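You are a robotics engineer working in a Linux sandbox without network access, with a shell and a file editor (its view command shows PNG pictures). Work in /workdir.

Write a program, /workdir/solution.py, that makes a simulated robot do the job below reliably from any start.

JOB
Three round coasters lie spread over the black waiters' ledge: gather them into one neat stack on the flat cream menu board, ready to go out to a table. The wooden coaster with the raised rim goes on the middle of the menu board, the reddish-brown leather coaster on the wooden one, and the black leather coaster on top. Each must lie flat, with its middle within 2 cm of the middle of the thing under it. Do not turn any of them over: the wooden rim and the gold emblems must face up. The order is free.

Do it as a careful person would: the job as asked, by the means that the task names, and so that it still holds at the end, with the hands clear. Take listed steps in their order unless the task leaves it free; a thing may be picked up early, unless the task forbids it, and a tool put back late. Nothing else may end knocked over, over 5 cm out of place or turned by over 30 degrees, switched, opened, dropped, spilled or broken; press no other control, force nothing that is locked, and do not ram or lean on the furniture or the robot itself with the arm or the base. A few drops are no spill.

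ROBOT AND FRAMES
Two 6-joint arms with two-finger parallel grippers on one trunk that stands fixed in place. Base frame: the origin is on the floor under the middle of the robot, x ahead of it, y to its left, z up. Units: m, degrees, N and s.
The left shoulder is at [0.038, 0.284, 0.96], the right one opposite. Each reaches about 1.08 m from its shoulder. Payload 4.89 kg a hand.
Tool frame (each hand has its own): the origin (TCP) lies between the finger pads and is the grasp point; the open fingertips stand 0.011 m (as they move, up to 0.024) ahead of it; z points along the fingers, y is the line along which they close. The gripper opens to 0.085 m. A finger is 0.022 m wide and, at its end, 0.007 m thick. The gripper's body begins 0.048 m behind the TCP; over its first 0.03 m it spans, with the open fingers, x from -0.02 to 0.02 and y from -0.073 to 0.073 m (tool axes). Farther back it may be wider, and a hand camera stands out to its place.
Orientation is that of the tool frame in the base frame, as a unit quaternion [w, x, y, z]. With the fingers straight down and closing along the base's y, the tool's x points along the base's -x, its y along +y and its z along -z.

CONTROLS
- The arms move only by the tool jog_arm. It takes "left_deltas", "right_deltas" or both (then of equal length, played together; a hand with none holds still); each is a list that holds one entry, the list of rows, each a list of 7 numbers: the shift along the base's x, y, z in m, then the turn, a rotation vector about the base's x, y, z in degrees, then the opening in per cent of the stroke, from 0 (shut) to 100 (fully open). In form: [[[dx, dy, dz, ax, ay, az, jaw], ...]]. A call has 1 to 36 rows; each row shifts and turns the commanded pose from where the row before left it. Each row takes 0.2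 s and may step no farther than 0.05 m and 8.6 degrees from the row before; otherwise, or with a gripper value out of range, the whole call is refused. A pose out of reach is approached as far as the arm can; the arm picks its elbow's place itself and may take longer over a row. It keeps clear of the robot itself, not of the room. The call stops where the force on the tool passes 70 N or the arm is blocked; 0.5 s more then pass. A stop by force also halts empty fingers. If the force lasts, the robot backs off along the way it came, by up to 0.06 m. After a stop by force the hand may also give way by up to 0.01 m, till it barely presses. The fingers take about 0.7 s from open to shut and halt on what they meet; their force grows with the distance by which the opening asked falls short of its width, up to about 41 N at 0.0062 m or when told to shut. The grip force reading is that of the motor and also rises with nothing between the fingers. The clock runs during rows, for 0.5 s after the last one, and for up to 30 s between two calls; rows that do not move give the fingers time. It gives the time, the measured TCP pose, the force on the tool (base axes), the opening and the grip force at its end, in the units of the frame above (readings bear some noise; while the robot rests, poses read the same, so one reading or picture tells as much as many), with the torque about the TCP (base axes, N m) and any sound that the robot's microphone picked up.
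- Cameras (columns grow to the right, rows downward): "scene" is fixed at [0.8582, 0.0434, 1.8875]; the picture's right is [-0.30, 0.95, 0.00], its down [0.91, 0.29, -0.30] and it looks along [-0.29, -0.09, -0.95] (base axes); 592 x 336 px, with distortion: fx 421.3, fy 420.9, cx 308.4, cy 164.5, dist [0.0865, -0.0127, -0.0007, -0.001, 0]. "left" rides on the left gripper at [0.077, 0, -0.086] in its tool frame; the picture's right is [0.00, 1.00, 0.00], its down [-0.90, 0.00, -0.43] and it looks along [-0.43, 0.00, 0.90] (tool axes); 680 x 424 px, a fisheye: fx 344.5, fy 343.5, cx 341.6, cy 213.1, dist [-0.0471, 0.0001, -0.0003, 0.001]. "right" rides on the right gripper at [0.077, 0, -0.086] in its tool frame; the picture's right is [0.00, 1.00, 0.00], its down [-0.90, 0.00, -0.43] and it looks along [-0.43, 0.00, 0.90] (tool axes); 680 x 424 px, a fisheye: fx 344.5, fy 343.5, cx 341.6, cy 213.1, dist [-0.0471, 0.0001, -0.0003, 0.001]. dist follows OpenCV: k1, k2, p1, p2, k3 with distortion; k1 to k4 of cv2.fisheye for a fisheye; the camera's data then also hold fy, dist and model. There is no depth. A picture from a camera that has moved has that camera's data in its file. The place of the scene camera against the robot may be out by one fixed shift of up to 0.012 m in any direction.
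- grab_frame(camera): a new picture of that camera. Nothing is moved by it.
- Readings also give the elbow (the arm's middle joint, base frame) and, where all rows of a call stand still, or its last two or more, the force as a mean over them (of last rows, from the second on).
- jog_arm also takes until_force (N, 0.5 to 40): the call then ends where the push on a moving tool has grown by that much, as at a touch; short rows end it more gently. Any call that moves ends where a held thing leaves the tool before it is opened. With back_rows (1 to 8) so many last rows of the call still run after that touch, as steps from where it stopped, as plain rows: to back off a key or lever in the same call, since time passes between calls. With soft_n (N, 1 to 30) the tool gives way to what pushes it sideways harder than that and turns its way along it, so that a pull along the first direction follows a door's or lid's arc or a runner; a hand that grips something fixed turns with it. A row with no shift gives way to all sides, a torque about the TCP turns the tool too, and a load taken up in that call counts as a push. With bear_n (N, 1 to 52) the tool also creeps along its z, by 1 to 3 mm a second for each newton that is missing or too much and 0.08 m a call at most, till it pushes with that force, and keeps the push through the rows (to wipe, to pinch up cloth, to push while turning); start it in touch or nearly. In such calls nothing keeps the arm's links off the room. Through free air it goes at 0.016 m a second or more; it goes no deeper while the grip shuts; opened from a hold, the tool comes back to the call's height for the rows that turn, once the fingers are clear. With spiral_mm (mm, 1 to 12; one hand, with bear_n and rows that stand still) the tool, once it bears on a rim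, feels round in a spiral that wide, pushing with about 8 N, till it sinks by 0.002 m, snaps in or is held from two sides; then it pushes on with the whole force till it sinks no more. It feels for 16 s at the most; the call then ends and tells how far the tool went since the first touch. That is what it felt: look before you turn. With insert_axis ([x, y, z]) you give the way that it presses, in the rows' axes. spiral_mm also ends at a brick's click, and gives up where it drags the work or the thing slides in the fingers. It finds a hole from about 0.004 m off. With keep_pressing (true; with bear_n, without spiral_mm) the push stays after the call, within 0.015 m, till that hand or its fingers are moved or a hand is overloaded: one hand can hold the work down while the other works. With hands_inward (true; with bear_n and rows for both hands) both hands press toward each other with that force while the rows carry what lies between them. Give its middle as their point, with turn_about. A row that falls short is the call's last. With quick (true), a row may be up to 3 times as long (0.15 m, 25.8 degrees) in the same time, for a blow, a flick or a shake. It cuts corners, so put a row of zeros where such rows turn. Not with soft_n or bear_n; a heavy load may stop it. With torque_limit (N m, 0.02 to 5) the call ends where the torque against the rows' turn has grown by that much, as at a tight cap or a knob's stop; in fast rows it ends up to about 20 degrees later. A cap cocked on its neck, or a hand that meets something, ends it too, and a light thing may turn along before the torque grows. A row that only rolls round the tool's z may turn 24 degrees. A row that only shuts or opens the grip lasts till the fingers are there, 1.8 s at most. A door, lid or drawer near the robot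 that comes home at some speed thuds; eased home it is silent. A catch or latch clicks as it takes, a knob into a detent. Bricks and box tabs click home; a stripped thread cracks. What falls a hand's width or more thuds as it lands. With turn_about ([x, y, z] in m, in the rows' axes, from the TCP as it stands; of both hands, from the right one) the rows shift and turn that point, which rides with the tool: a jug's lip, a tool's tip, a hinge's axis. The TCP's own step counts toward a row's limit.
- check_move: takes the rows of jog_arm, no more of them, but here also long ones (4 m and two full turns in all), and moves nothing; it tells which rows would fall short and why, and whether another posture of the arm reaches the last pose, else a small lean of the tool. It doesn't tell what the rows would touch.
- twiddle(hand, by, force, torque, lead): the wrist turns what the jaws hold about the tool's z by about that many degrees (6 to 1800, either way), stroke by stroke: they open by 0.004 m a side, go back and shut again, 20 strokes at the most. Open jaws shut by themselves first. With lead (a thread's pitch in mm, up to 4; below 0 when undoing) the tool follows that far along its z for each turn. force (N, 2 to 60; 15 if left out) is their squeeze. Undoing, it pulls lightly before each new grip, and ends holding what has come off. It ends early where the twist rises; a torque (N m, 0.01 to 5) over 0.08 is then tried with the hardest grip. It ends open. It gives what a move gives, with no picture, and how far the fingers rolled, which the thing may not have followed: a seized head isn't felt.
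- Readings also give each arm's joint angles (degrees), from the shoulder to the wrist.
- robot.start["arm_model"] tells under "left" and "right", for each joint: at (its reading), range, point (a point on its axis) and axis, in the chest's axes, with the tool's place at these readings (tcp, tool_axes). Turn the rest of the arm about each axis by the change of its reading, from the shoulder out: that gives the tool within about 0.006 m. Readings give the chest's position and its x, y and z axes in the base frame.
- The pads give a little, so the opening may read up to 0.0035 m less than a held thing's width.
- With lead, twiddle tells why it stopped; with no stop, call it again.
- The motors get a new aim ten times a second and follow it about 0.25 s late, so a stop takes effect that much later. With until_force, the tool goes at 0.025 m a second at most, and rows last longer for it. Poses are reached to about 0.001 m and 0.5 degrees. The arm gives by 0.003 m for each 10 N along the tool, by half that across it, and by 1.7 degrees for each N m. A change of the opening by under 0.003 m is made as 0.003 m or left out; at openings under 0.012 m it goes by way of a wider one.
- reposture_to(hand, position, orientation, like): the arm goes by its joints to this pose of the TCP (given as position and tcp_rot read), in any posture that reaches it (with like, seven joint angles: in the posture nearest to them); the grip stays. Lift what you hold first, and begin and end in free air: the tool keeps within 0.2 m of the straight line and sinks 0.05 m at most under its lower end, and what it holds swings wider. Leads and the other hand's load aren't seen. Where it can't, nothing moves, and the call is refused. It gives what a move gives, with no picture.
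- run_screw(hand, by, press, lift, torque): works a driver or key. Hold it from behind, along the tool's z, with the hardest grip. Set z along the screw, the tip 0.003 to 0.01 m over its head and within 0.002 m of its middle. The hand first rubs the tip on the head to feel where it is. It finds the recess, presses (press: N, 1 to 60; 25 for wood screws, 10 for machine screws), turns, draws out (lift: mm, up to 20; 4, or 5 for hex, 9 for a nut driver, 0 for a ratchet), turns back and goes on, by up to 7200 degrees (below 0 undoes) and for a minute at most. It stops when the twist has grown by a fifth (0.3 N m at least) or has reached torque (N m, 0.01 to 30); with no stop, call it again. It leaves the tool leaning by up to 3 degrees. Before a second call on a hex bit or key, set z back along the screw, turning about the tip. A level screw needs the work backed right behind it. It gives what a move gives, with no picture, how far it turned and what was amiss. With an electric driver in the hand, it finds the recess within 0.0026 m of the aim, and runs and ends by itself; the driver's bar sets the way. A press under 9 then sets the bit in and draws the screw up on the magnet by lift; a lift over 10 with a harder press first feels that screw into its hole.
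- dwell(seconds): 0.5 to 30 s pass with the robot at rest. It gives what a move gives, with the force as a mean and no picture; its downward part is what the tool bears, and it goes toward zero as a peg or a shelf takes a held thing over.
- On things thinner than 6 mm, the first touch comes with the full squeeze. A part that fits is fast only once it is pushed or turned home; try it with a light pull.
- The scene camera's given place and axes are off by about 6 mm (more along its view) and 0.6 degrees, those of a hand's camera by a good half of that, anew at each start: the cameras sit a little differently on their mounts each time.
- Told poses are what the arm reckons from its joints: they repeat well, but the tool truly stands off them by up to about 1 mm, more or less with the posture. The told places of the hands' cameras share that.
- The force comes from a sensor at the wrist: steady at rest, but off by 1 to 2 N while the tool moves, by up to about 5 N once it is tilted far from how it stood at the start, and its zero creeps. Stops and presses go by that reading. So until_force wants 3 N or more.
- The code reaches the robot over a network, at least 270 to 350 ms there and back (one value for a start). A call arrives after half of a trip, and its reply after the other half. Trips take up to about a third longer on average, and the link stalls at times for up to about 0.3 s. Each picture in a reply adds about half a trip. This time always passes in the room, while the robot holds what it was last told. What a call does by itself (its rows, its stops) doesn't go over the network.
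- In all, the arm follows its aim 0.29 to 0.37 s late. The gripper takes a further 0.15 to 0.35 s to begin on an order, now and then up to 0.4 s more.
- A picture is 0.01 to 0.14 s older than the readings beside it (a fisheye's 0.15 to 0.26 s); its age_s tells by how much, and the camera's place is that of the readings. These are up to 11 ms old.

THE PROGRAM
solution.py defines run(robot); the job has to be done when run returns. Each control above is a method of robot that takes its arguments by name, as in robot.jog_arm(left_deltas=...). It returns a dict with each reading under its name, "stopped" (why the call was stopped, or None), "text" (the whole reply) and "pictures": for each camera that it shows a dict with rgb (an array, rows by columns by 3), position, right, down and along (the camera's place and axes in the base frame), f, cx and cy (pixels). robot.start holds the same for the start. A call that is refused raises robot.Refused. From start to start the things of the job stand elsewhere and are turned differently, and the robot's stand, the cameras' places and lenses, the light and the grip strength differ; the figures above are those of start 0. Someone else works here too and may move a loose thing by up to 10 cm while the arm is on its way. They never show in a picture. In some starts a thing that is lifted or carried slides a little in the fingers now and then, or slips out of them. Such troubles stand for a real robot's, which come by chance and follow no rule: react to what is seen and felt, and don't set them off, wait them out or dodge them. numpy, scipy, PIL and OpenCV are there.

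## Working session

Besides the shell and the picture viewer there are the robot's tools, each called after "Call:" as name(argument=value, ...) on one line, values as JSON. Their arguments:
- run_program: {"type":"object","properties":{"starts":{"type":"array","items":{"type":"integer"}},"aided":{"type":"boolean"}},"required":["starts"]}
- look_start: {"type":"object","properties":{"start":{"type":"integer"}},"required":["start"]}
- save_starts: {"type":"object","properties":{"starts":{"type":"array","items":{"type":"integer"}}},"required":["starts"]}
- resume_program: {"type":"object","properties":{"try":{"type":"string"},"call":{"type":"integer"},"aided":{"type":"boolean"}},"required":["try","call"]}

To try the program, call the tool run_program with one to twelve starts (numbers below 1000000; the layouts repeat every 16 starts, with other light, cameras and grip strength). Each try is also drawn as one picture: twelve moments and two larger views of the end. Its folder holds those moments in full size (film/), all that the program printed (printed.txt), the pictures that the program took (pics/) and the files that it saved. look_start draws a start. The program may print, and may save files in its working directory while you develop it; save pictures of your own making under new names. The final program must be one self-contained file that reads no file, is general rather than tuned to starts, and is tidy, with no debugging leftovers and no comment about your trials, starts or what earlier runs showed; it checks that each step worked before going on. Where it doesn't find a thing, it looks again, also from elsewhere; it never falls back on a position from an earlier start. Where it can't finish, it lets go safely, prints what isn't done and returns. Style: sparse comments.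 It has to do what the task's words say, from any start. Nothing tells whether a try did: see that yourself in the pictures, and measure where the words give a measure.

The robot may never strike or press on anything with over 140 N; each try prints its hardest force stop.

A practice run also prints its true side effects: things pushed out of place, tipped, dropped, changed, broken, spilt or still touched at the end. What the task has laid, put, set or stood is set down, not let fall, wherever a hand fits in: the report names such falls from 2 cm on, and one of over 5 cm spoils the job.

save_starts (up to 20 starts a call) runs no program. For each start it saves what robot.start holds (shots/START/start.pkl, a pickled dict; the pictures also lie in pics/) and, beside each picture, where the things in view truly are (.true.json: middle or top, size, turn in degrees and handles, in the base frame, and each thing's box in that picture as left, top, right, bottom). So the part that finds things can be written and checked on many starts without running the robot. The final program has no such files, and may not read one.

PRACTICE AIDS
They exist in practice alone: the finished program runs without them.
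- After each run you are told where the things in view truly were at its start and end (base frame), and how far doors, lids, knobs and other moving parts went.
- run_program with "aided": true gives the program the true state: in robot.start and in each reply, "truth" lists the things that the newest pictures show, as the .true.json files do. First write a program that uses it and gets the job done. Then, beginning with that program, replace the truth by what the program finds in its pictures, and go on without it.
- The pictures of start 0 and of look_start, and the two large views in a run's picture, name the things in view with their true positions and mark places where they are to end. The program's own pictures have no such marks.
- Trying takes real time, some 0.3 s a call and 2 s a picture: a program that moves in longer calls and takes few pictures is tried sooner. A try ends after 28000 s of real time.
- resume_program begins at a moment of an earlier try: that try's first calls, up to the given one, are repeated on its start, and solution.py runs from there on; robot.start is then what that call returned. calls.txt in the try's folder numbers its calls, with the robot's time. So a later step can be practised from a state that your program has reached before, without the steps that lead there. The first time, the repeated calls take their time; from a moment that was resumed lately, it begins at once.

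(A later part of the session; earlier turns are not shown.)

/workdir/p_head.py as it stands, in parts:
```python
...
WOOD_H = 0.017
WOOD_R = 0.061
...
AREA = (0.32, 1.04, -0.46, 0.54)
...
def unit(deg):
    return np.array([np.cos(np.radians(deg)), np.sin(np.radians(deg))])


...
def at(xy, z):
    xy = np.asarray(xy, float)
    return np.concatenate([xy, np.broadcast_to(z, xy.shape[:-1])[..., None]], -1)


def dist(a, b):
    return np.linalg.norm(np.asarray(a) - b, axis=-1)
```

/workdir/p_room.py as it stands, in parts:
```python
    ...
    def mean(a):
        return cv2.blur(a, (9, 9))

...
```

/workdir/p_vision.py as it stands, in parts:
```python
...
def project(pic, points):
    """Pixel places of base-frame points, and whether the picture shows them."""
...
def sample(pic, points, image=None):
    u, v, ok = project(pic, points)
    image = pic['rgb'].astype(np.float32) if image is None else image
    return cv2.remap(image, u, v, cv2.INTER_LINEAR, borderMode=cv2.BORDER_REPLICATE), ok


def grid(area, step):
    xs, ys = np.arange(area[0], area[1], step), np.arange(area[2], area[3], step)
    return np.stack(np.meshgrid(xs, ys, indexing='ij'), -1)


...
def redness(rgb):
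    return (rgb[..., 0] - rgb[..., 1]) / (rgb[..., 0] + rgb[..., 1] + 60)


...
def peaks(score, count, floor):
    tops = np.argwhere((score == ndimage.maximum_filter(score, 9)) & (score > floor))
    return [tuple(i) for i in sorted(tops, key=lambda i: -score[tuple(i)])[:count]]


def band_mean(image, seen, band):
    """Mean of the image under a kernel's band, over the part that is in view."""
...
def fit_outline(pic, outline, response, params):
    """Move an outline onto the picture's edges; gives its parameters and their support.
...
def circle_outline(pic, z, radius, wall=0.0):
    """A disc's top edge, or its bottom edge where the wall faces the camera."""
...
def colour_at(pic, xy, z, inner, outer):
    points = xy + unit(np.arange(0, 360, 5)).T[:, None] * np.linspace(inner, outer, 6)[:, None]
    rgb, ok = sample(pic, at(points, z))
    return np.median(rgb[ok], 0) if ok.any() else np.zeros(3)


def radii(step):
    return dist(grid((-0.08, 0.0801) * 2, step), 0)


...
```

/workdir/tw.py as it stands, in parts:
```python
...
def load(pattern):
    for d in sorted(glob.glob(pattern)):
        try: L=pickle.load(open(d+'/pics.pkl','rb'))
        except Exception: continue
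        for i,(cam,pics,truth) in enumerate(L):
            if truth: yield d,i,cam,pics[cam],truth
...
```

```bash
cd /workdir && cat p_job.py p_debug.py build.sh; cat tw3.py tw2.py
```

```text
# ---------------------------------------------------------------- motion

class Miss(Exception):
    """A step did not work; it may when tried again."""


class Stuck(Exception):
    """The job cannot go on."""


class Body:
    def __init__(self, robot):
        self.robot, self.last = robot, robot.start
        self.jaws = dict.fromkeys(HANDS, STROKE)

    def read(self, hand, key):
        return np.array(self.last[f'{hand}_{key}'])

    def pose(self, hand):
        w, *xyz = self.read(hand, 'tcp_rot')
        return self.read(hand, 'position'), Rotation.from_quat([*xyz, w])

    def height(self, hand):
        return self.read(hand, 'position')[2]

    def picture(self, camera):
        return self.robot.grab_frame(camera=camera)['pictures'][camera]

    def follow(self, paths, step, **options):
        """Play the steps between each hand's poses, hands together; gives why it stopped early."""
        rows = {hand: [] for hand in paths}
        for i in range(1, len(next(iter(paths.values())))):
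            legs = {hand: np.r_[p[i][0] - p[i - 1][0], (p[i][1] * p[i - 1][1].inv()).as_rotvec(degrees=True)]
                    for hand, p in paths.items()}
            count = 1 + int(max(max(dist(leg[:3], 0) / step, dist(leg[3:], 0) / 8) for leg in legs.values()))
            for hand, leg in legs.items():
                rows[hand] += [leg / count] * count
        rows = {hand: [[*map(float, row), 100 * self.jaws[hand] / STROKE] for row in (*r, np.zeros(6))]
                for hand, r in rows.items()}
        for i in range(0, len(next(iter(rows.values()))), 36):
            self.last = self.robot.jog_arm(**{f'{h}_deltas': [r[i:i + 36]] for h, r in rows.items()}, **options)
            if self.last['stopped']:
                return self.last['stopped']
        return None

    def move(self, poses, step, **options):
        return self.follow({hand: [self.pose(hand), pose] for hand, pose in poses.items()}, step, **options)

    def shift(self, shifts, step, **options):
        still = Rotation.identity()
        return self.follow({hand: [(np.zeros(3), still), (d, still)] for hand, d in shifts.items()},
                           step, **options)

    def grip(self, widths):
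        self.jaws.update(widths)
        self.shift({hand: np.zeros(3) for hand in widths}, 1)

    def feel_down(self, hand, level):
        """Lower a hand till it touches; gives by how much above level it did."""
        touched = self.shift({hand: (level - 0.009 - self.height(hand)) * UP}, 0.002, until_force=4)
        return self.height(hand) - level if touched else -np.inf

    def ahead(self, hand):
        return at(unit(heading_and_lean(self.pose(hand)[1])[0]), 0)

    def squeeze(self):
        """Force with which the two hands press against each other."""
        return -np.mean([self.read(hand, 'force') @ self.ahead(hand) for hand in HANDS])


# ---------------------------------------------------------------- the job

LOOKOUTS = (('left', (0.46, 0.20, 1.37), -20), ('right', (0.50, -0.20, 1.37), 10),
            ('left', (0.32, 0.12, 1.30), -10), ('left', (0.62, 0.34, 1.37), -40),
            ('right', (0.62, -0.32, 1.37), 30), ('right', (0.42, -0.06, 1.30), 30))
MOST_TRIES = 10
GIVE = 0.0006  # m by which the two arms together yield to each newton of squeeze


def other_hand(hand):
    return HANDS[1 - HANDS.index(hand)]


class Job:
    def __init__(self, robot):
        self.body = Body(robot)
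        self.layout = Layout({}, Room(np.zeros((0, 3))))
        self.holding = False
        self.idle_squeeze = 0.0
        self.height_error = dict.fromkeys(HANDS, 0.0)
        self.scene_error = {}
        self.board_shifted = False
        self.tries = Counter()
        self.grips_tried = {name: [] for name in UNDER}
        self.done = set()

    def work(self):
        self.survey()
        while name := self.misplaced():
            self.tries[name] += 1
            if self.tries[name] > MOST_TRIES:
                raise Stuck(f'the {LABEL[name]} did not get to its place')
            try:
                self.advance(name)
            except Miss as miss:
                print(f'{LABEL[name]}: {miss}; looking again')
            self.let_go()

    def misplaced(self):
        """The lowest coaster that is not on the middle of the thing meant to be under it."""
        layout = self.layout
        seen = self.look('board')
        overhead = layout.locate(self.body.picture('scene'), layout.xy('board'))
        for name in overhead.keys() & seen:
            self.scene_error[name] = overhead[name].xy - layout.xy(name)
        self.done, accepted = set(), self.done
        for name, under in UNDER.items():
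            allowed = 0.014 if name in accepted or self.tries[name] > 3 else 0.01
            if name not in seen or dist(layout.xy(name), layout.xy(under)) > allowed:
                return name
            self.done.add(name)
        return None

    def advance(self, name):
        layout = self.layout
        if name == 'wood' and not self.board_shifted and layout.outside('board', layout.xy('wood')) > 0:
            if shift := layout.board_shift():
                self.board_shifted = True
                return self.drag(shift)
        self.look(name)
        if other := layout.in_the_way(name):
            self.look(other)
            return self.transfer(other, None)
        return self.transfer(name, UNDER[name])

    def transfer(self, name, onto):
        """Put a coaster onto another thing or, with none given, out of the way."""
        layout, drag_cost = self.layout, 0.006
        for _ in range(6):
            goal = layout.xy(onto) if onto else layout.spare_spot(name)
            step = layout.plan(name, goal, drag_cost, self.grips_tried[name]) or layout.clearing(name)
            if step is None:
                break
            if isinstance(step, Carry):
                self.grips_tried[name].append((layout.xy(name), step.first_axis))
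                self.clamp(name, step)
                return self.carry(name, step, goal, onto)
            if layout.on_ledge(step.spot) < SURE:
                self.probe(step)
                continue
            self.drag(step)
            self.look(step.name)
            drag_cost += 0.015
        raise Miss('there is no room for both hands')

    # -- getting about and looking

    def travel(self, hand, pose):
        body = self.body
        start = body.pose(hand)
        if dist(start[0], pose[0]) > 0.003 or (start[1].inv() * pose[1]).magnitude() > 0.02:
            route = self.layout.room.route(hand, start, pose, body.pose(other_hand(hand)))
            return not body.follow({hand: [start, *route]}, 0.045) and dist(body.pose(hand)[0], pose[0]) < 0.01
        return True

    def park(self, *hands):
        for hand in hands:
            self.travel(hand, (PARK[hand], attitude(0)))

    def travel_alone(self, hand, pose):
        self.park(other_hand(hand))
        return self.travel(hand, pose)

    def survey(self):
        layout, pictures = self.layout, self.body.robot.start['pictures']
        for camera in ('scene', *HANDS):
            layout.things.update(layout.locate(pictures[camera]))
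        for name in LABEL:
            if name not in layout.things:
                self.search(name)
        layout.mark_ledge()
        wood, board = layout.xy('wood'), layout.xy('board')
        eye = np.array([max(wood[0], board[0]) - 0.22, (wood[1] + board[1]) / 2 - 0.08, 1.38])
        views = []
        for side in (0, 0.04, 0.08):
            self.travel_alone('right', camera_pose(eye + (0, side, 0), 10, 22))
            views.append(self.body.picture('right'))
        layout.room = Room(tall_points(views))

    def search(self, name):
        self.park(*HANDS)
        for camera, eye, heading in (('scene', None, None), *LOOKOUTS):
            if eye:
                self.travel_alone(camera, camera_pose(np.array(eye), heading, 0))
            found = self.layout.locate(self.body.picture(camera))
            if name in found:
                self.layout.things[name] = found[name]
                return
        raise Stuck(f'the {LABEL[name]} is nowhere to be seen')

    def look(self, name):
        """See a thing from close by; gives the names of all that the picture accounts for."""
        layout = self.layout
        for attempt, turn in enumerate((0, 35, -35, 70, 0)):
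            centre = layout.xy(name)
            hand, pose = layout.room.viewpoint(centre, turn)
            self.travel_alone(hand, pose)
            seen = layout.update(self.body.picture(hand), centre)
            if name in seen and dist(layout.xy(name), centre) < 0.06:
                return seen
            if name not in seen and attempt % 2 == 1:
                self.search(name)
        raise Stuck(f'the {LABEL[name]} cannot be made out from close by')

    def confirm(self, name, *hands):
        """A last look from the hands, just before they go down."""
        layout = self.layout
        before = layout.xy(name)
        places = [layout.xy(name) for hand in hands if name in layout.update(self.body.picture(hand), before)]
        if not places or dist(places, before).max() > 0.015:
            raise Miss('it is no longer where it was')
        layout.put(name, np.mean(places, 0))

    def drift(self, name):
        """How far the scene camera shows that a thing has been moved since it was seen from close by."""
        layout = self.layout
        now = layout.locate(self.body.picture('scene'), layout.xy(name))
        if name in now and name in self.scene_error:
            moved = now[name].xy - self.scene_error[name] - layout.xy(name)
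            if dist(moved, 0) > 0.012:
                return moved
        return np.zeros(2)

    def let_go(self):
        """Lower what is held till it rests, then back away, rise and open."""
        body = self.body
        if self.holding:
            drop = min(map(body.height, HANDS)) - LEDGE_Z - 0.01
            body.shift(dict.fromkeys(HANDS, -drop * UP), 0.002, until_force=3.5)
            self.holding = False
        low = [h for h in HANDS if body.height(h) < LEDGE_Z + 0.075]
        if low:
            body.shift({h: 0.002 * UP - 0.01 * body.ahead(h) for h in low}, 0.003)
            body.shift({h: (LEDGE_Z + 0.08 - body.height(h)) * UP for h in low}, 0.02)
        body.grip(dict.fromkeys(HANDS, STROKE))

    # -- one fingertip

    def probe(self, drag):
        """Feel whether the ledge goes on beyond a spot."""
        body, layout = self.body, self.layout
        point = layout.beyond(drag.spot)
        felt = False
        if self.travel_alone(drag.hand, fingertip(point, LEDGE_Z + 0.05, drag.heading)):
            body.grip({drag.hand: 0})
            felt = abs(body.feel_down(drag.hand, fingertip(point, LEDGE_Z, 0)[0][2])) < 0.006
            self.let_go()
        if felt:
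            layout.ledge.add_points([point])
        else:
            layout.voids.append(point)

    def drag(self, drag):
        body, layout = self.body, self.layout
        name, spot, hand, heading = drag
        top, highest = layout.top(name), layout.base(name, RADIUS[name]) + HEIGHT[name]
        if not self.travel_alone(hand, fingertip(layout.xy(name) - 0.03 * unit(heading), top + 0.06, heading)):
            raise Miss('the hand does not get there')
        self.confirm(name, hand)
        body.grip({hand: 0})
        here = layout.xy(name)
        early = body.move({hand: fingertip(here, highest + 0.008, heading)}, 0.01, until_force=5)
        if early or body.feel_down(hand, fingertip(here, top, heading)[0][2]) < -0.002:
            raise Miss('its top is not felt where it should be')
        body.shift({hand: -0.0018 * UP}, 0.002)
        if highest > top + THIN:
            body.shift({hand: at(spot - here, 0)}, 0.002, bear_n=5)
        else:
            body.shift({hand: at(spot - here, 0)}, 0.007, until_force=14)
        body.shift({hand: 0.012 * UP}, 0.004)
        layout.put(name, spot)
        self.let_go()

    # -- both hands

    def clamp(self, name, carry):
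        body, layout = self.body, self.layout
        grip, base = GRIP[name], layout.base(name)

        def beside(hand, height):
            return fork(name, hand, layout.xy(name), carry.first_axis, carry.lean, base + height, STAND_OFF[hand])

        nearest_first = sorted(HANDS, key=lambda h: dist(body.pose(h)[0], beside(h, 0)[0]))
        if not all(self.travel(hand, beside(hand, 0.055)) for hand in nearest_first):
            raise Miss('the hands do not get there')
        self.confirm(name, *HANDS)
        body.grip(grip.jaws)
        body.move({h: beside(h, 0.03) for h in HANDS}, 0.015, until_force=5)
        if body.move({h: beside(h, 0 if name == 'wood' else 0.006) for h in HANDS}, 0.005, until_force=5):
            raise Miss('a finger met something on the way down')
        if name in LEATHER:
            for hand in HANDS:
                self.touch_down(hand, beside(hand, 0)[0][2], base == LEDGE_Z)
        self.idle_squeeze = body.squeeze()

        if body.shift({'right': (STAND_OFF['right'] + SEATING) * body.ahead('right')}, 0.003, until_force=12):
            raise Miss('it does not slide')
        gap = self.between(name, carry.first_axis, carry.lean)[1]
        close = gap + 0.0013 + GIVE * grip.squeeze
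        jammed = body.shift({'left': close * body.ahead('left')}, 0.002, until_force=20)
        if jammed or self.squeeze() < 2:
            raise Miss('it is not between the hands')
        if self.squeeze() < grip.squeeze - 1.5:
            more = GIVE * (grip.squeeze - self.squeeze()) / 2
            body.shift({h: more * body.ahead(h) for h in HANDS}, 0.002)
        self.holding = True

    def touch_down(self, hand, level, on_ledge):
        """Bring the fingertips level with a leather coaster's underside."""
        body = self.body
        if not on_ledge:
            body.shift({hand: (level + self.height_error[hand] + 0.0007 - body.height(hand)) * UP}, 0.002)
            return
        error = body.feel_down(hand, level)
        if abs(error) > 0.0028:
            raise Miss('the ledge beside it is not felt where it should be')
        self.height_error[hand] = error
        body.shift({hand: 0.0002 * UP}, 0.002)

    def squeeze(self):
        return self.body.squeeze() - self.idle_squeeze

    def between(self, name, axis, lean):
        """Middle of the space between the hands, and by how much it is wider than the coaster."""
        left, right = (self.body.pose(h)[0][:2] - fork(name, h, np.zeros(2), axis, lean, 0)[0][:2] for h in HANDS)
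        return (left + right) / 2, (right - left) @ unit(axis)

    def carry(self, name, carry, goal, onto):
        body, layout = self.body, self.layout
        lean, axis, last_axis = carry
        z, back = layout.base(name), -GIVE * GRIP[name].squeeze / 2

        def play(stations, step):
            stopped = body.follow({h: [fork(name, h, xy, a, lean, z, back) for xy, a, z in stations] for h in HANDS},
                                  step)
            layout.put(name, self.between(name, stations[-1][1], lean)[0])
            if stopped or self.squeeze() < 0.35 * GRIP[name].squeeze:
                raise Miss('it slipped from between the hands')
            return stations[-1]

        here = self.between(name, axis, lean)[0]
        station = play([(here, axis, z), (here, axis, layout.skim(name, here))], 0.004)
        target = goal
        for short in (0.17, 0, 0, 0):
            here, axis = layout.xy(name), station[1]
            count = int(max(dist(here, target) / 0.012, abs(last_axis - axis) / 3)) + 2
            way = np.linspace(here, target, count)
            stations = [s for s in zip(way, np.linspace(axis, last_axis, count), layout.skim(name, way))
                        if dist(s[0], target) >= short]
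            if stations:
                station = play([(here, axis, station[2]), *stations], 0.013)
            if onto:
                lowest = 'board' if name == 'wood' else 'wood'
                moved = self.drift(lowest)
                for rider in {lowest, onto}:
                    layout.put(rider, layout.xy(rider) + moved)
                target = layout.xy(onto)
                if moved.any() and layout.grip_slack(name, target, last_axis, lean) < 0.002:
                    raise Miss(f'the {LABEL[onto]} has been moved')
            if dist(layout.xy(name), target) < 0.003:
                break
        if name == 'wood':
            layout.wood_set_at = layout.xy(name)


def run(robot):
    job = Job(robot)
    try:
        job.work()
    except (Stuck, robot.Refused) as trouble:
        print(f'Giving up: {trouble}.')
    job.let_go()
    job.park(*HANDS)
    for name, under in UNDER.items():
        print(f'{"Done" if name in job.done else "NOT done"}: the {LABEL[name]} on the {LABEL[under]}.')


import pickle, time
_LOG = []
def _fmt(v): return np.array2string(np.asarray(v, float), precision=4, suppress_small=True, separator=',').replace(' ', '')
_follow = Body.follow
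def follow(self, paths, step, **kw):
    import sys
    r = _follow(self, paths, step, **kw)
    f = sys._getframe(1)
    while f.f_code.co_name in ('move', 'shift', 'grip', 'feel_down', '<genexpr>'): f = f.f_back
    msg = f'{self.last["time_s"]:.0f} {f.f_code.co_name}:{f.f_lineno} ' + ' | '.join(f'{h[0]} {_fmt(self.read(h, "position"))} F{_fmt(self.read(h, "force").round(1))} Tz{self.read(h, "torque")[2]:.2f} o{self.read(h, "opening")} g{self.read(h, "grasp_force")}' for h in paths) + (f' STOP {r[:60]}' if r else '')
    _OUT.write(msg + '\n'); _OUT.flush()
    return r
Body.follow = follow
def picture(self, camera):
    r = self.robot.grab_frame(camera=camera)
    _LOG.append((camera, r['pictures'], r.get('truth')))
    if r.get('truth'): _OUT.write('   truth ' + ' '.join(f'{t["name"][:4]}{_fmt(t["centre"])}' + (f'tilt{t["tilt"]}' if t['tilt'] else '') for t in r['truth'] if t['name'] in ('wooden coaster', 'menu board', 'coaster')) + '\n')
    return r['pictures'][camera]
Body.picture = picture
_locate = Layout.locate
def locate(self, pic, centre=None):
    r = _locate(self, pic, centre)
    _OUT.write(f'   pic{len(_LOG) - 1} {_LOG[-1][0] if _LOG else ""} ' + ' '.join(f'{n}{_fmt(t.xy.round(3))}q{t.quality:.2f}' for n, t in r.items()) + '\n')
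    return r
Layout.locate = locate
_plan = Layout.plan
def plan(self, name, *a):
    r = _plan(self, name, *a)
    _OUT.write(f'   PLAN {name} at {_fmt(self.xy(name))} {r}\n')
    return r
Layout.plan = plan
_run = run
def run(robot):
    global _OUT
    _OUT = open('trace.txt', 'w')
    try: _run(robot)
    finally:
        _OUT.close(); pickle.dump(_LOG, open('pics.pkl', 'wb'))
#!/bin/bash
cd /workdir; cat p_head.py p_vision.py p_room.py p_plan.py p_job.py $@ > solution.py; python3 -m py_compile solution.py && wc -l solution.py
from tw import *
O={}; exec(''.join(open(f'old/p_{p}.py').read() for p in ('head','vision')),O)
E={'old':[], 'new':[]}; rng=np.random.default_rng(0); n=0
for d,i,cam,pic,truth in load('runs/0[12][0-9]_*'):
    w=[t for t in truth if t['name']=='wooden coaster']
    if not w or ('start52' in d and i>12 and '020' in d): continue
    c=np.array(w[0]['centre']); z=c[2]+0.0085
    vis=project(pic,at(c[:2]+unit(np.arange(0,360,10)).T*WOOD_R,z))[2].mean()
    if vis<0.7: continue
    area=(c[:2,None]+rng.uniform(-0.01,0.01,(2,1))+(-0.2,0.2)).ravel()
    r=[]
    for k,f in (('old',O['find_wood']),('new',find_wood)):
        t=f(pic,area,z); e=dist(t.xy,c[:2])*1000 if t else np.nan
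        E[k].append((cam=='scene',e,t.quality if t else np.nan)); r.append(e)
    if cam!='scene' and (np.isnan(r[1]) or r[1]>7): print(d[5:],i,cam,np.round(r,1),round(vis,2))
for k,v in E.items():
    v=np.array(v)
    for sc in (0,1):
        e=v[v[:,0]==sc]; print(k,'scene' if sc else 'hand',len(e),'missed',np.isnan(e[:,1]).sum(),'err',np.nanpercentile(e[:,1],[50,90,100]).round(1),'q',np.nanpercentile(e[:,2],[5,50]).round(2))
from tw import *
for run,idx in (('012_start5',33),('019_start5',27),('020_start53',19),('020_start55',9),('020_start55',14),('020_start52',11),('019_start5',6),('019_start13',16)):
  for d,i,cam,pic,truth in load('runs/'+run):
    if i!=idx: continue
    c=np.array([t for t in truth if t['name']=='wooden coaster'][0]['centre']); z=c[2]+0.0085
    area=(c[:2,None]+(-0.2,0.2)).ravel(); step=0.002
    xy = grid(area, step); rgb, seen = sample(pic, at(xy, z)); red, r = redness(rgb), radii(step)
    score = (band_mean(red, seen, (r > 0.05) & (r < 0.06)) - band_mean(red, seen, (r > 0.064) & (r < 0.074)))
    for k in peaks(score,4,0.03):
        if dist(xy[k],c[:2])>0.03: continue
        cap = max(0.09, 0.9 * redness(colour_at(pic, xy[k], z, 0.051, 0.057)))
        def edge(rgb, n):
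            level = np.minimum(redness(rgb), cap)
            return (level[:, :-2 * n] - level[:, 2 * n:]) / 0.03
        p,fr,sh=fit_outline(pic,circle_outline(pic,z,WOOD_R-0.0005,WOOD_H),edge,(*xy[k],0))
        print(run,i,(xy[k]-c[:2]).round(3),score[k].round(3),'cap',round(cap,2),(p-(*c[:2],0)).round(4),round(fr,2),round(sh,2),redness(colour_at(pic,p[:2],z,0.052,0.058)))
    P=at(grid((c[0]-0.1,c[0]+0.1,c[1]-0.1,c[1]+0.1),0.0006),z); im=sample(pic,P)[0]
    IM=globals().setdefault('IM',[]); IM.append(np.vstack([im,np.repeat(np.clip(redness(im)*800,0,255)[...,None],3,2)])[:666,:333])
cv2.imwrite('v/pv.png',np.vstack([np.hstack(IM[:4]),np.hstack(IM[4:])])[...,::-1].astype(np.uint8))
```

```bash
cd /workdir && cat tw.py tv.py chk.py pv.py; ls runs | tail -30; python3 tw2.py
```

```text
exec(''.join(open(f'p_{p}.py').read() for p in ('head','vision','room','plan')))
import pickle,glob,sys
def load(pattern):
    for d in sorted(glob.glob(pattern)):
        try: L=pickle.load(open(d+'/pics.pkl','rb'))
        except Exception: continue
        for i,(cam,pics,truth) in enumerate(L):
            if truth: yield d,i,cam,pics[cam],truth
if __name__=='__main__':
  rows=[]
  for d,i,cam,pic,truth in load('runs/0[12][0-9]_*'):
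    w=[t for t in truth if t['name']=='wooden coaster']
    if not w: continue
    c=np.array(w[0]['centre']); z=c[2]+0.0085
    vis=project(pic,at(c[:2]+unit(np.arange(0,360,10)).T*WOOD_R,z))[2].mean()
    if vis<0.7 or cam=='scene': continue
    def edge(rgb, n):
        level = redness(rgb)
        return (level[:, :-2 * n] - level[:, 2 * n:]) / 0.04
    p,fr,sh=fit_outline(pic,circle_outline(pic,z,WOOD_R-0.0005,WOOD_H),edge,(*c[:2],0))
    f=find_wood(pic,(c[:2,None]+(-0.2,0.2)).ravel(),z)
    rim=colour_at(pic,p[:2],z,0.052,0.058); out=colour_at(pic,p[:2],z,0.07,0.08)
    rows.append((f is not None,d[5:],i,cam,round(vis,2),round(fr,2),round(sh,2),round(p[2],4),round(float(redness(rim)),3),round(float(redness(out)),3),rim.round()))
  print(len(rows),sum(r[0] for r in rows))
  for r in rows:
    if not r[0] and not ('start52' in r[1] and r[2]>12): print(*r[1:])
  print(np.percentile([r[8] for r in rows],[0,5,25,50]), np.percentile([r[9] for r in rows],[0,5,50,95,100]))
exec(open('p_head.py').read() + open('p_vision.py').read())
import pickle, glob, json, time, sys
DEBUG = [0]
def data():
    for s in sorted(glob.glob('shots/*'), key=lambda s: int(s.split('/')[1])):
        st = pickle.load(open(s + '/start.pkl', 'rb'))
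        T = sum([json.load(open(f'{s}/pics/000_{c}.true.json'))['things'] for c in st['pictures']], [])
        for c, p in st['pictures'].items(): yield f'{s}/{c}', p, T
    for f in sorted(glob.glob('runs/*/log.pkl')):
        log = pickle.load(open(f, 'rb'))
        for k, (tag, pics, T) in enumerate(log):
            for c, p in pics.items(): yield f'{f[5:-8]}/{k}{tag}/{c}', p, T
def vis_share(p, c, r):
    return project(p, at(np.array(c[:2]) + unit(np.arange(0, 360, 10)).T * r, c[2]))[2].mean()
if __name__ == '__main__':
  rows = []; errs = {}; t0 = time.time(); n = 0
  for name, p, T in data():
    n += 1
    T = list({(t['name'], tuple(t['centre'])): t for t in T}.values())
    del DEBUG[1:]
    res = {'menu board': [find_board(p, AREA)], 'wooden coaster': [find_wood(p, AREA, 0.967)], 'coaster': [t for _, t in find_rings(p, AREA, 0.954)]}
    for k, fs in res.items():
        fs = [f for f in fs if f]; ts = [t for t in T if t['name'] == k]
        for f in fs:
            e = min([dist(f.xy, t['centre'][:2]) for t in ts], default=9)
            if e > (0.04 if 'scene' in name else 0.015): print('FALSE', name, k, f, round(e, 3))
            else: errs.setdefault((k, 'scene' in name), []).append(e)
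        for t in ts:
            v = vis_share(p, t['centre'], 0.08 if 'menu' in k else 0.05)
            if v > 0.8 and not any(dist(f.xy, t['centre'][:2]) < 0.04 for f in fs): print('MISS', name, k, t['centre'], round(v, 2), 'range', dist(t['centre'], p['position']).round(2))
    for q, fr, sh, face, ring in DEBUG[1:]:
        ts = [t for t in T if t['name'] == 'coaster' and dist(q[:2], t['centre'][:2]) < 0.035]
        rows.append((name, len(ts), fr, sh, q[2], face, ring))
  for k, e in errs.items(): print(k, len(e), np.mean(e).round(4), np.max(e).round(4))
  print((time.time() - t0) / n)
  pickle.dump(rows, open('v/rows.pkl', 'wb'))
import sys,re,glob
for d in sorted(glob.glob(f'runs/{sys.argv[1]}_*')):
    t=open(d+'/trace.txt').read().split('\n')
    big=0; 
    for l in t:
        for m in re.finditer(r'F\[([^\]]*)\]',l):
            f=sum(float(x)**2 for x in m.group(1).split(','))**.5
            if f>big: big,bl=f,l
    odd=[l[:170] for l in t if 'STOP' in l and not re.search('touch_down|let_go|drag',l.split()[1])]
    tilts=sorted({m for l in t for m in re.findall(r'(\w+)\[[^\]]*\]tilt(\d+)',l)})
    print(d, f'maxF {big:.0f} {bl.split()[1]}', 'tilts',tilts, *odd)
import sys,pickle
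from PIL import Image
import numpy as np
L=pickle.load(open(f'runs/{sys.argv[1]}/pics.pkl','rb'))
ims=[L[int(i)][1][L[int(i)][0]]['rgb'] for i in sys.argv[2:]]
W=Image.new('RGB',(680*min(2,len(ims)),424*((len(ims)+1)//2)))
for k,a in enumerate(ims): W.paste(Image.fromarray(a),(680*(k%2),424*(k//2)))
W.save('v/pv.png')
013_start10
013_start13
013_start21
013_start22
013_start5
013_start6
014_start13
014_start21
015_start13
015_start21
016_start13
016_start21
016_start6
017_start13
017_start21
017_start6
018_start13
018_start21
018_start6
018_start9
019_start13
019_start5
020_start48
020_start49
020_start50
020_start51
020_start52
020_start53
020_start54
020_start55
012_start5 33 [0.002 0.006] 0.11 cap 0.17 [ 0.0019 -0.0023  0.0008] 0.63 0.63 0.17867392
019_start5 27 [0.002 0.008] 0.107 cap 0.17 [ 0.0016 -0.0031  0.0011] 0.53 0.53 0.16738829
020_start53 19 [0.002 0.014] 0.127 cap 0.18 [ 0.0009  0.0037 -0.0009] 0.6 0.6 0.18925631
020_start55 9 [-0.004 -0.002] 0.094 cap 0.09 [0.0011 0.0022 0.003 ] 0.49 0.49 0.11811158
020_start55 14 [-0.004 -0.014] 0.113 cap 0.23 [-0.0005 -0.0068 -0.0042] 0.33 0.28 0.24331442
020_start55 14 [0.006 0.012] 0.098 cap 0.21 [0.0032 0.0051 0.0072] 0.96 0.76 0.23000751
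020_start52 11 [-0.01  -0.002] 0.16 cap 0.14 [-0.0052  0.     -0.0002] 0.86 0.86 0.12371082
019_start5 6 [-0.002  0.004] 0.092 cap 0.18 [ 0.0012 -0.0078  0.0024] 0.84 0.8 0.19460303
019_start13 16 [-0.012  0.004] 0.143 cap 0.19 [-0.0086  0.0064 -0.0027] 0.65 0.46 0.19393684
```

```bash
cd /workdir && cat > tw4.py <<'EOF'
from tw import *
def cands(pic, area, z, variant):
    step = 0.002
    xy = grid(area, step)
    rgb, seen = sample(pic, at(xy, z))
    red, r = redness(rgb), radii(step)
    score = (band_mean(red, seen, (r > 0.05) & (r < 0.06)) - band_mean(red, seen, (r > 0.064) & (r < 0.074)))
    out=[]
    for i in peaks(score, 4, 0.03):
        rim0=redness(colour_at(pic, xy[i], z, 0.051, 0.057))
        for kind,cap in (('cap',max(0.09,0.9*rim0)),('none',1),('low',max(0.07,0.65*rim0))):
            def edge(rgb, n):
                level = np.minimum(redness(rgb), cap)
                return (level[:, :-2 * n] - level[:, 2 * n:]) / (0.03 if kind!='low' else 0.02)
            outline = circle_outline(pic, z, WOOD_R - 0.0005, WOOD_H)
            p, fr, sh = fit_outline(pic, outline, edge, (*xy[i], 0))
            p2, fr2, sh2 = fit_outline(pic, outline, edge, (*p[:2], 0))
            for k,(q,a,b) in enumerate(((p,fr,sh),(p2,fr2,sh2))):
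                out.append(dict(kind=kind,it=k,p=q,fr=a,sh=b,score=score[i],rim=redness(colour_at(pic,q[:2],z,0.052,0.058)),out=redness(colour_at(pic,q[:2],z,0.07,0.08))))
    return out
rng=np.random.default_rng(0); R=[]
for d,i,cam,pic,truth in load('runs/0[12][0-9]_*'):
    w=[t for t in truth if t['name']=='wooden coaster']
    if ('start52' in d and i>14 and '020' in d): continue
    c=np.array(w[0]['centre']) if w else None
    z=c[2]+0.0085 if w else 0.967
    vis=project(pic,at(c[:2]+unit(np.arange(0,360,10)).T*WOOD_R,z))[2].mean() if w else 0
    if cam=='scene' and rng.random()<0.6: continue
    R.append((d[5:],i,cam,c,vis,cands(pic,AREA,z,0)))
pickle.dump(R,open('v/wood.pkl','wb')); print(len(R))
EOF
time python3 tw4.py
```

```text
298
real	0m18.285s
user	0m17.828s
sys	0m0.860s
```

```bash
cd /workdir && cat > tw5.py <<'EOF'
from tw import *
R=pickle.load(open('v/wood.pkl','rb'))
def ev(kinds,it,fr,sh,rad,rim,verbose=False):
    E=[];fp=0;miss=0
    for run,i,cam,c,vis,C in R:
        C=[k for k in C if k['kind'] in kinds and k['it']==it and k['fr']>fr and k['sh']>sh and rad[0]<k['p'][2]<rad[1] and k['rim']>rim]
        b=max(C,key=lambda k:k['sh']-20*abs(k['p'][2]),default=None)
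        if b is None:
            if vis>0.7:
                miss+=1
                if verbose: print('  miss',run,i,cam)
            continue
        e=dist(b['p'][:2],c[:2]) if c is not None else 9
        if e>(0.04 if cam=='scene' else 0.02):
            fp+=1
            if verbose: print('  FP',run,i,cam,round(e,3),b)
        elif cam!='scene':
            E.append(e*1000)
            if verbose and e>0.008: print('  far',run,i,cam,round(e,4),round(vis,2),b['kind'],b['p'][2].round(4),round(b['fr'],2),round(b['sh'],2))
    print(kinds,it,fr,sh,rad,rim,'miss',miss,'fp',fp,np.percentile(E,[50,90,99,100]).round(1),len(E))
for kinds in (('cap',),('none',),('low',),('cap','none'),('cap','low'),('cap','none','low')):
    for it in (0,1):
        for fr in (0.6,0.45):
            ev(kinds,it,fr,0.35,(-0.006,0.008),0.07)
EOF
python3 tw5.py
```

```text
('cap',) 0 0.6 0.35 (-0.006, 0.008) 0.07 miss 28 fp 0 [ 3.2  5.4  9.5 14.7] 195
('cap',) 0 0.45 0.35 (-0.006, 0.008) 0.07 miss 16 fp 0 [ 3.2  5.3  9.5 14.7] 198
('cap',) 1 0.6 0.35 (-0.006, 0.008) 0.07 miss 30 fp 0 [ 3.2  5.3  8.6 10.6] 195
('cap',) 1 0.45 0.35 (-0.006, 0.008) 0.07 miss 16 fp 0 [ 3.2  5.3  8.5 10.6] 199
('none',) 0 0.6 0.35 (-0.006, 0.008) 0.07 miss 29 fp 0 [ 3.3  6.8  9.8 15.7] 189
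('none',) 0 0.45 0.35 (-0.006, 0.008) 0.07 miss 14 fp 0 [ 3.3  6.8  9.8 15.7] 190
('none',) 1 0.6 0.35 (-0.006, 0.008) 0.07 miss 28 fp 0 [ 3.4  6.6  9.6 15.5] 195
('none',) 1 0.45 0.35 (-0.006, 0.008) 0.07 miss 14 fp 0 [ 3.4  6.6  9.6 15.5] 195
('low',) 0 0.6 0.35 (-0.006, 0.008) 0.07 miss 36 fp 0 [2.9 5.  7.6 7.9] 176
('low',) 0 0.45 0.35 (-0.006, 0.008) 0.07 miss 18 fp 0 [3.  5.2 7.6 7.9] 184
('low',) 1 0.6 0.35 (-0.006, 0.008) 0.07 miss 32 fp 0 [2.9 5.2 7.9 9.3] 191
('low',) 1 0.45 0.35 (-0.006, 0.008) 0.07 miss 18 fp 0 [3.  5.3 7.9 9.3] 196
('cap', 'none') 0 0.6 0.35 (-0.006, 0.008) 0.07 miss 24 fp 0 [ 3.2  5.7  9.5 15.7] 198
('cap', 'none') 0 0.45 0.35 (-0.006, 0.008) 0.07 miss 12 fp 0 [ 3.2  5.7  9.5 15.7] 198
('cap', 'none') 1 0.6 0.35 (-0.006, 0.008) 0.07 miss 25 fp 0 [ 3.3  5.8  9.4 15.5] 201
('cap', 'none') 1 0.45 0.35 (-0.006, 0.008) 0.07 miss 12 fp 0 [ 3.3  5.8  9.4 15.5] 201
('cap', 'low') 0 0.6 0.35 (-0.006, 0.008) 0.07 miss 25 fp 0 [ 3.2  5.3  9.5 14.7] 197
('cap', 'low') 0 0.45 0.35 (-0.006, 0.008) 0.07 miss 15 fp 0 [ 3.2  5.3  9.5 14.7] 198
('cap', 'low') 1 0.6 0.35 (-0.006, 0.008) 0.07 miss 26 fp 0 [3.2 5.2 7.1 9.4] 200
('cap', 'low') 1 0.45 0.35 (-0.006, 0.008) 0.07 miss 16 fp 0 [3.2 5.2 7.1 9.4] 201
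('cap', 'none', 'low') 0 0.6 0.35 (-0.006, 0.008) 0.07 miss 24 fp 0 [ 3.2  5.5  9.5 15.7] 198
('cap', 'none', 'low') 0 0.45 0.35 (-0.006, 0.008) 0.07 miss 12 fp 0 [ 3.2  5.5  9.5 15.7] 198
('cap', 'none', 'low') 1 0.6 0.35 (-0.006, 0.008) 0.07 miss 25 fp 0 [ 3.2  5.6  8.5 15.5] 202
('cap', 'none', 'low') 1 0.45 0.35 (-0.006, 0.008) 0.07 miss 12 fp 0 [ 3.2  5.6  8.5 15.5] 202
```

```bash
cd /workdir && cat >> tw5.py <<'EOF'
print()
ev(('cap','low'),1,0.45,0.35,(-0.006,0.008),0.07,True)
ev(('cap','low'),1,0.4,0.3,(-0.007,0.009),0.06,True)
for run,i,cam,c,vis,C in R:
    F=[k for k in C if k['it']==1 and k['kind']=='cap' and k['fr']>0.4 and (c is None or dist(k['p'][:2],c[:2])>0.04) and abs(k['p'][2])<0.012]
    for k in F: print('other',run,i,cam,k['p'].round(3),round(k['fr'],2),round(k['sh'],2),round(float(k['rim']),3),round(float(k['score']),3))
EOF
python3 tw5.py | tail -n +26
```

```text
  miss 019_start13 29 scene
  miss 019_start5 23 scene
  miss 020_start48 18 scene
  miss 020_start48 26 scene
  miss 020_start48 27 scene
  miss 020_start49 20 scene
  miss 020_start50 13 scene
  miss 020_start50 20 scene
  miss 020_start50 31 scene
  miss 020_start51 20 scene
  miss 020_start53 15 scene
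  far 020_start53 20 left 0.0094 0.39 cap -0.005 0.89 0.42
  miss 020_start53 24 scene
  miss 020_start53 25 scene
  miss 020_start54 16 scene
  miss 020_start54 18 scene
  miss 020_start55 34 scene
('cap', 'low') 1 0.45 0.35 (-0.006, 0.008) 0.07 miss 16 fp 0 [3.2 5.2 7.1 9.4] 201
  miss 019_start13 29 scene
  miss 019_start5 23 scene
  miss 020_start48 18 scene
  miss 020_start48 26 scene
  miss 020_start48 27 scene
  miss 020_start49 20 scene
  miss 020_start50 13 scene
  miss 020_start50 20 scene
  miss 020_start50 31 scene
  miss 020_start51 20 scene
  miss 020_start53 15 scene
  far 020_start53 20 left 0.0094 0.39 cap -0.005 0.89 0.42
  miss 020_start53 25 scene
  miss 020_start54 16 scene
  miss 020_start55 34 scene
('cap', 'low') 1 0.4 0.3 (-0.007, 0.009) 0.06 miss 14 fp 0 [3.2 5.3 7.9 9.4] 205
other 012_start5 5 scene [ 0.746  0.17  -0.009] 0.84 0.84 0.039 0.05
other 012_start5 5 scene [ 0.745  0.17  -0.009] 0.8 0.8 0.04 0.048
other 012_start5 5 scene [ 0.745  0.17  -0.009] 0.86 0.86 0.04 0.047
other 012_start5 18 scene [ 0.763  0.172 -0.009] 0.84 0.84 0.04 0.053
other 012_start5 18 scene [ 0.763  0.172 -0.009] 0.9 0.9 0.04 0.053
other 012_start5 18 scene [ 0.763  0.172 -0.009] 0.86 0.86 0.04 0.051
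other 012_start5 22 scene [ 0.776  0.165 -0.009] 0.75 0.75 0.038 0.054
other 012_start5 22 scene [ 0.776  0.165 -0.009] 0.78 0.78 0.038 0.053
other 012_start5 22 scene [ 0.776  0.165 -0.009] 0.8 0.8 0.038 0.052
other 019_start13 4 scene [0.682 0.499 0.002] 0.47 0.23 0.1 0.057
other 019_start5 4 scene [ 0.747  0.17  -0.01 ] 0.78 0.78 0.041 0.053
other 019_start5 8 scene [ 0.745  0.169 -0.01 ] 0.62 0.62 0.03 0.066
other 019_start5 8 scene [ 0.746  0.167 -0.01 ] 0.82 0.82 0.028 0.061
other 019_start5 9 scene [ 0.748  0.169 -0.011] 0.78 0.78 0.033 0.053
other 020_start48 7 right [ 0.381 -0.249 -0.003] 0.41 0.15 0.127 0.048
other 020_start48 11 scene [ 0.581  0.164 -0.011] 0.46 0.46 0.047 0.043
other 020_start48 22 right [0.791 0.47  0.002] 0.41 0.1 0.123 0.033
other 020_start48 25 right [ 0.858 -0.019  0.001] 0.52 0.12 0.058 0.031
other 020_start49 4 scene [ 0.547  0.115 -0.01 ] 1.0 1.0 0.097 0.053
other 020_start49 17 left [0.454 0.012 0.009] 0.5 0.17 0.094 0.036
other 020_start50 6 right [ 0.724  0.063 -0.006] 0.42 0.18 0.063 0.081
other 020_start50 13 scene [ 0.728  0.106 -0.01 ] 0.92 0.92 0.023 0.05
other 020_start51 3 left [ 0.941 -0.004  0.003] 0.41 0.11 0.068 0.039
other 020_start52 0 scene [ 0.546  0.078 -0.006] 0.59 0.59 0.076 0.047
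other 020_start52 0 scene [ 0.545  0.078 -0.006] 0.83 0.83 0.077 0.045
other 020_start52 0 scene [ 0.546  0.078 -0.006] 0.6 0.6 0.075 0.044
other 020_start52 1 right [0.77  0.532 0.006] 0.48 0.16 0.102 0.036
other 020_start52 9 scene [ 0.546  0.078 -0.006] 0.63 0.63 0.072 0.045
other 020_start52 9 scene [ 0.546  0.078 -0.006] 0.63 0.63 0.072 0.043
other 020_start52 13 scene [ 0.547  0.077 -0.006] 0.48 0.48 0.075 0.044
other 020_start52 13 scene [ 0.547  0.077 -0.006] 0.49 0.49 0.076 0.044
other 020_start53 4 scene [ 0.742  0.172 -0.01 ] 0.88 0.88 0.052 0.056
other 020_start53 4 scene [ 0.742  0.172 -0.01 ] 0.9 0.9 0.052 0.053
other 020_start53 4 scene [ 0.742  0.172 -0.01 ] 0.88 0.88 0.052 0.053
other 020_start53 9 scene [ 0.744  0.169 -0.01 ] 0.87 0.87 0.041 0.055
other 020_start53 9 scene [ 0.744  0.169 -0.01 ] 0.87 0.87 0.039 0.052
other 020_start53 11 scene [ 0.742  0.17  -0.01 ] 0.86 0.86 0.048 0.057
other 020_start53 11 scene [ 0.742  0.17  -0.01 ] 0.84 0.84 0.049 0.055
other 020_start53 11 scene [ 0.742  0.17  -0.01 ] 0.84 0.84 0.05 0.054
other 020_start54 9 scene [ 0.567  0.142 -0.004] 0.43 0.43 0.141 0.061
other 020_start54 19 left [ 0.996  0.046 -0.003] 0.44 0.16 0.058 0.038
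other 020_start55 4 scene [ 0.49   0.157 -0.009] 0.67 0.67 0.062 0.052
other 020_start55 4 scene [ 0.49   0.157 -0.009] 0.68 0.68 0.061 0.049
other 020_start55 4 scene [ 0.49   0.156 -0.009] 0.68 0.68 0.059 0.049
other 020_start55 9 right [ 1.002 -0.108 -0.006] 0.42 0.18 0.092 0.055
other 020_start55 9 right [ 1.002 -0.108 -0.006] 0.42 0.18 0.093 0.036
other 020_start55 15 scene [ 0.49   0.152 -0.009] 0.72 0.72 0.057 0.045
other 020_start55 15 scene [ 0.49   0.152 -0.009] 0.71 0.71 0.055 0.041
other 020_start55 16 scene [ 0.489  0.153 -0.01 ] 0.77 0.77 0.052 0.044
other 020_start55 16 scene [ 0.489  0.153 -0.01 ] 0.82 0.82 0.053 0.042
other 020_start55 24 scene [1.049 0.007 0.002] 0.48 0.24 0.13 0.043
```

```bash
cd /workdir && cat > tw6.py <<'EOF'
from tw import *
R=pickle.load(open('v/wood.pkl','rb'))
for sc in (0,1):
    T=[];F=[]
    for run,i,cam,c,vis,C in R:
        if (cam=='scene')!=sc: continue
        C=[k for k in C if k['it']==1 and k['kind'] in('cap','low') and k['fr']>0.45 and k['sh']>0.35]
        t=[k for k in C if c is not None and dist(k['p'][:2],c[:2])<(0.035 if sc else 0.012)]
        f=[k for k in C if c is None or dist(k['p'][:2],c[:2])>0.04]
        if t:
            k=max(t,key=lambda k:k['sh']-20*abs(k['p'][2])); T.append((k['p'][2],k['rim'],k['rim']-k['out'],k['fr'],k['score']))
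        F+=[(k['p'][2],k['rim'],k['rim']-k['out'],k['fr'],k['score']) for k in f if k['p'][2]>-0.008]
    print(sc,len(T),len(F)); print(np.percentile(T,[0,2,5,50,95,100],axis=0).round(4))
    if F: print(np.round(sorted(F),3))
EOF
python3 tw6.py; python3 pv.py 020_start54 9 16; python3 pv.py 020_start54 9 16 18 0
```

```text
0 201 0
[[-5.300e-03  8.380e-02 -8.580e-02  5.812e-01  3.520e-02]
 [-2.800e-03  9.980e-02  4.750e-02  6.471e-01  5.060e-02]
 [-8.000e-04  1.201e-01  7.780e-02  7.167e-01  9.570e-02]
 [ 1.000e-03  1.797e-01  1.423e-01  9.348e-01  1.486e-01]
 [ 3.500e-03  2.155e-01  1.846e-01  1.000e+00  1.710e-01]
 [ 7.000e-03  2.464e-01  2.549e-01  1.000e+00  2.126e-01]]
1 41 12
[[5.000e-04 1.329e-01 9.950e-02 4.917e-01 6.540e-02]
 [8.000e-04 1.372e-01 1.027e-01 5.183e-01 8.110e-02]
 [9.000e-04 1.459e-01 1.059e-01 5.417e-01 9.600e-02]
 [2.300e-03 1.982e-01 1.477e-01 7.917e-01 1.410e-01]
 [6.100e-03 2.244e-01 1.883e-01 1.000e+00 1.577e-01]
 [6.300e-03 2.393e-01 2.266e-01 1.000e+00 1.759e-01]]
[[-0.008  0.039  0.004  0.717  0.053]
 [-0.008  0.055  0.008  0.525  0.045]
 [-0.007  0.096  0.017  0.958  0.053]
 [-0.007  0.053  0.012  0.525  0.044]
 [-0.007  0.031  0.006  0.467  0.061]
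 [-0.006  0.072  0.01   0.633  0.045]
 [-0.006  0.072  0.01   0.633  0.043]
 [-0.006  0.075  0.015  0.6    0.044]
 [-0.006  0.077  0.016  0.833  0.045]
 [-0.006  0.076  0.016  0.592  0.047]
 [-0.006  0.075  0.011  0.483  0.044]
 [-0.006  0.076  0.011  0.492  0.044]]
```

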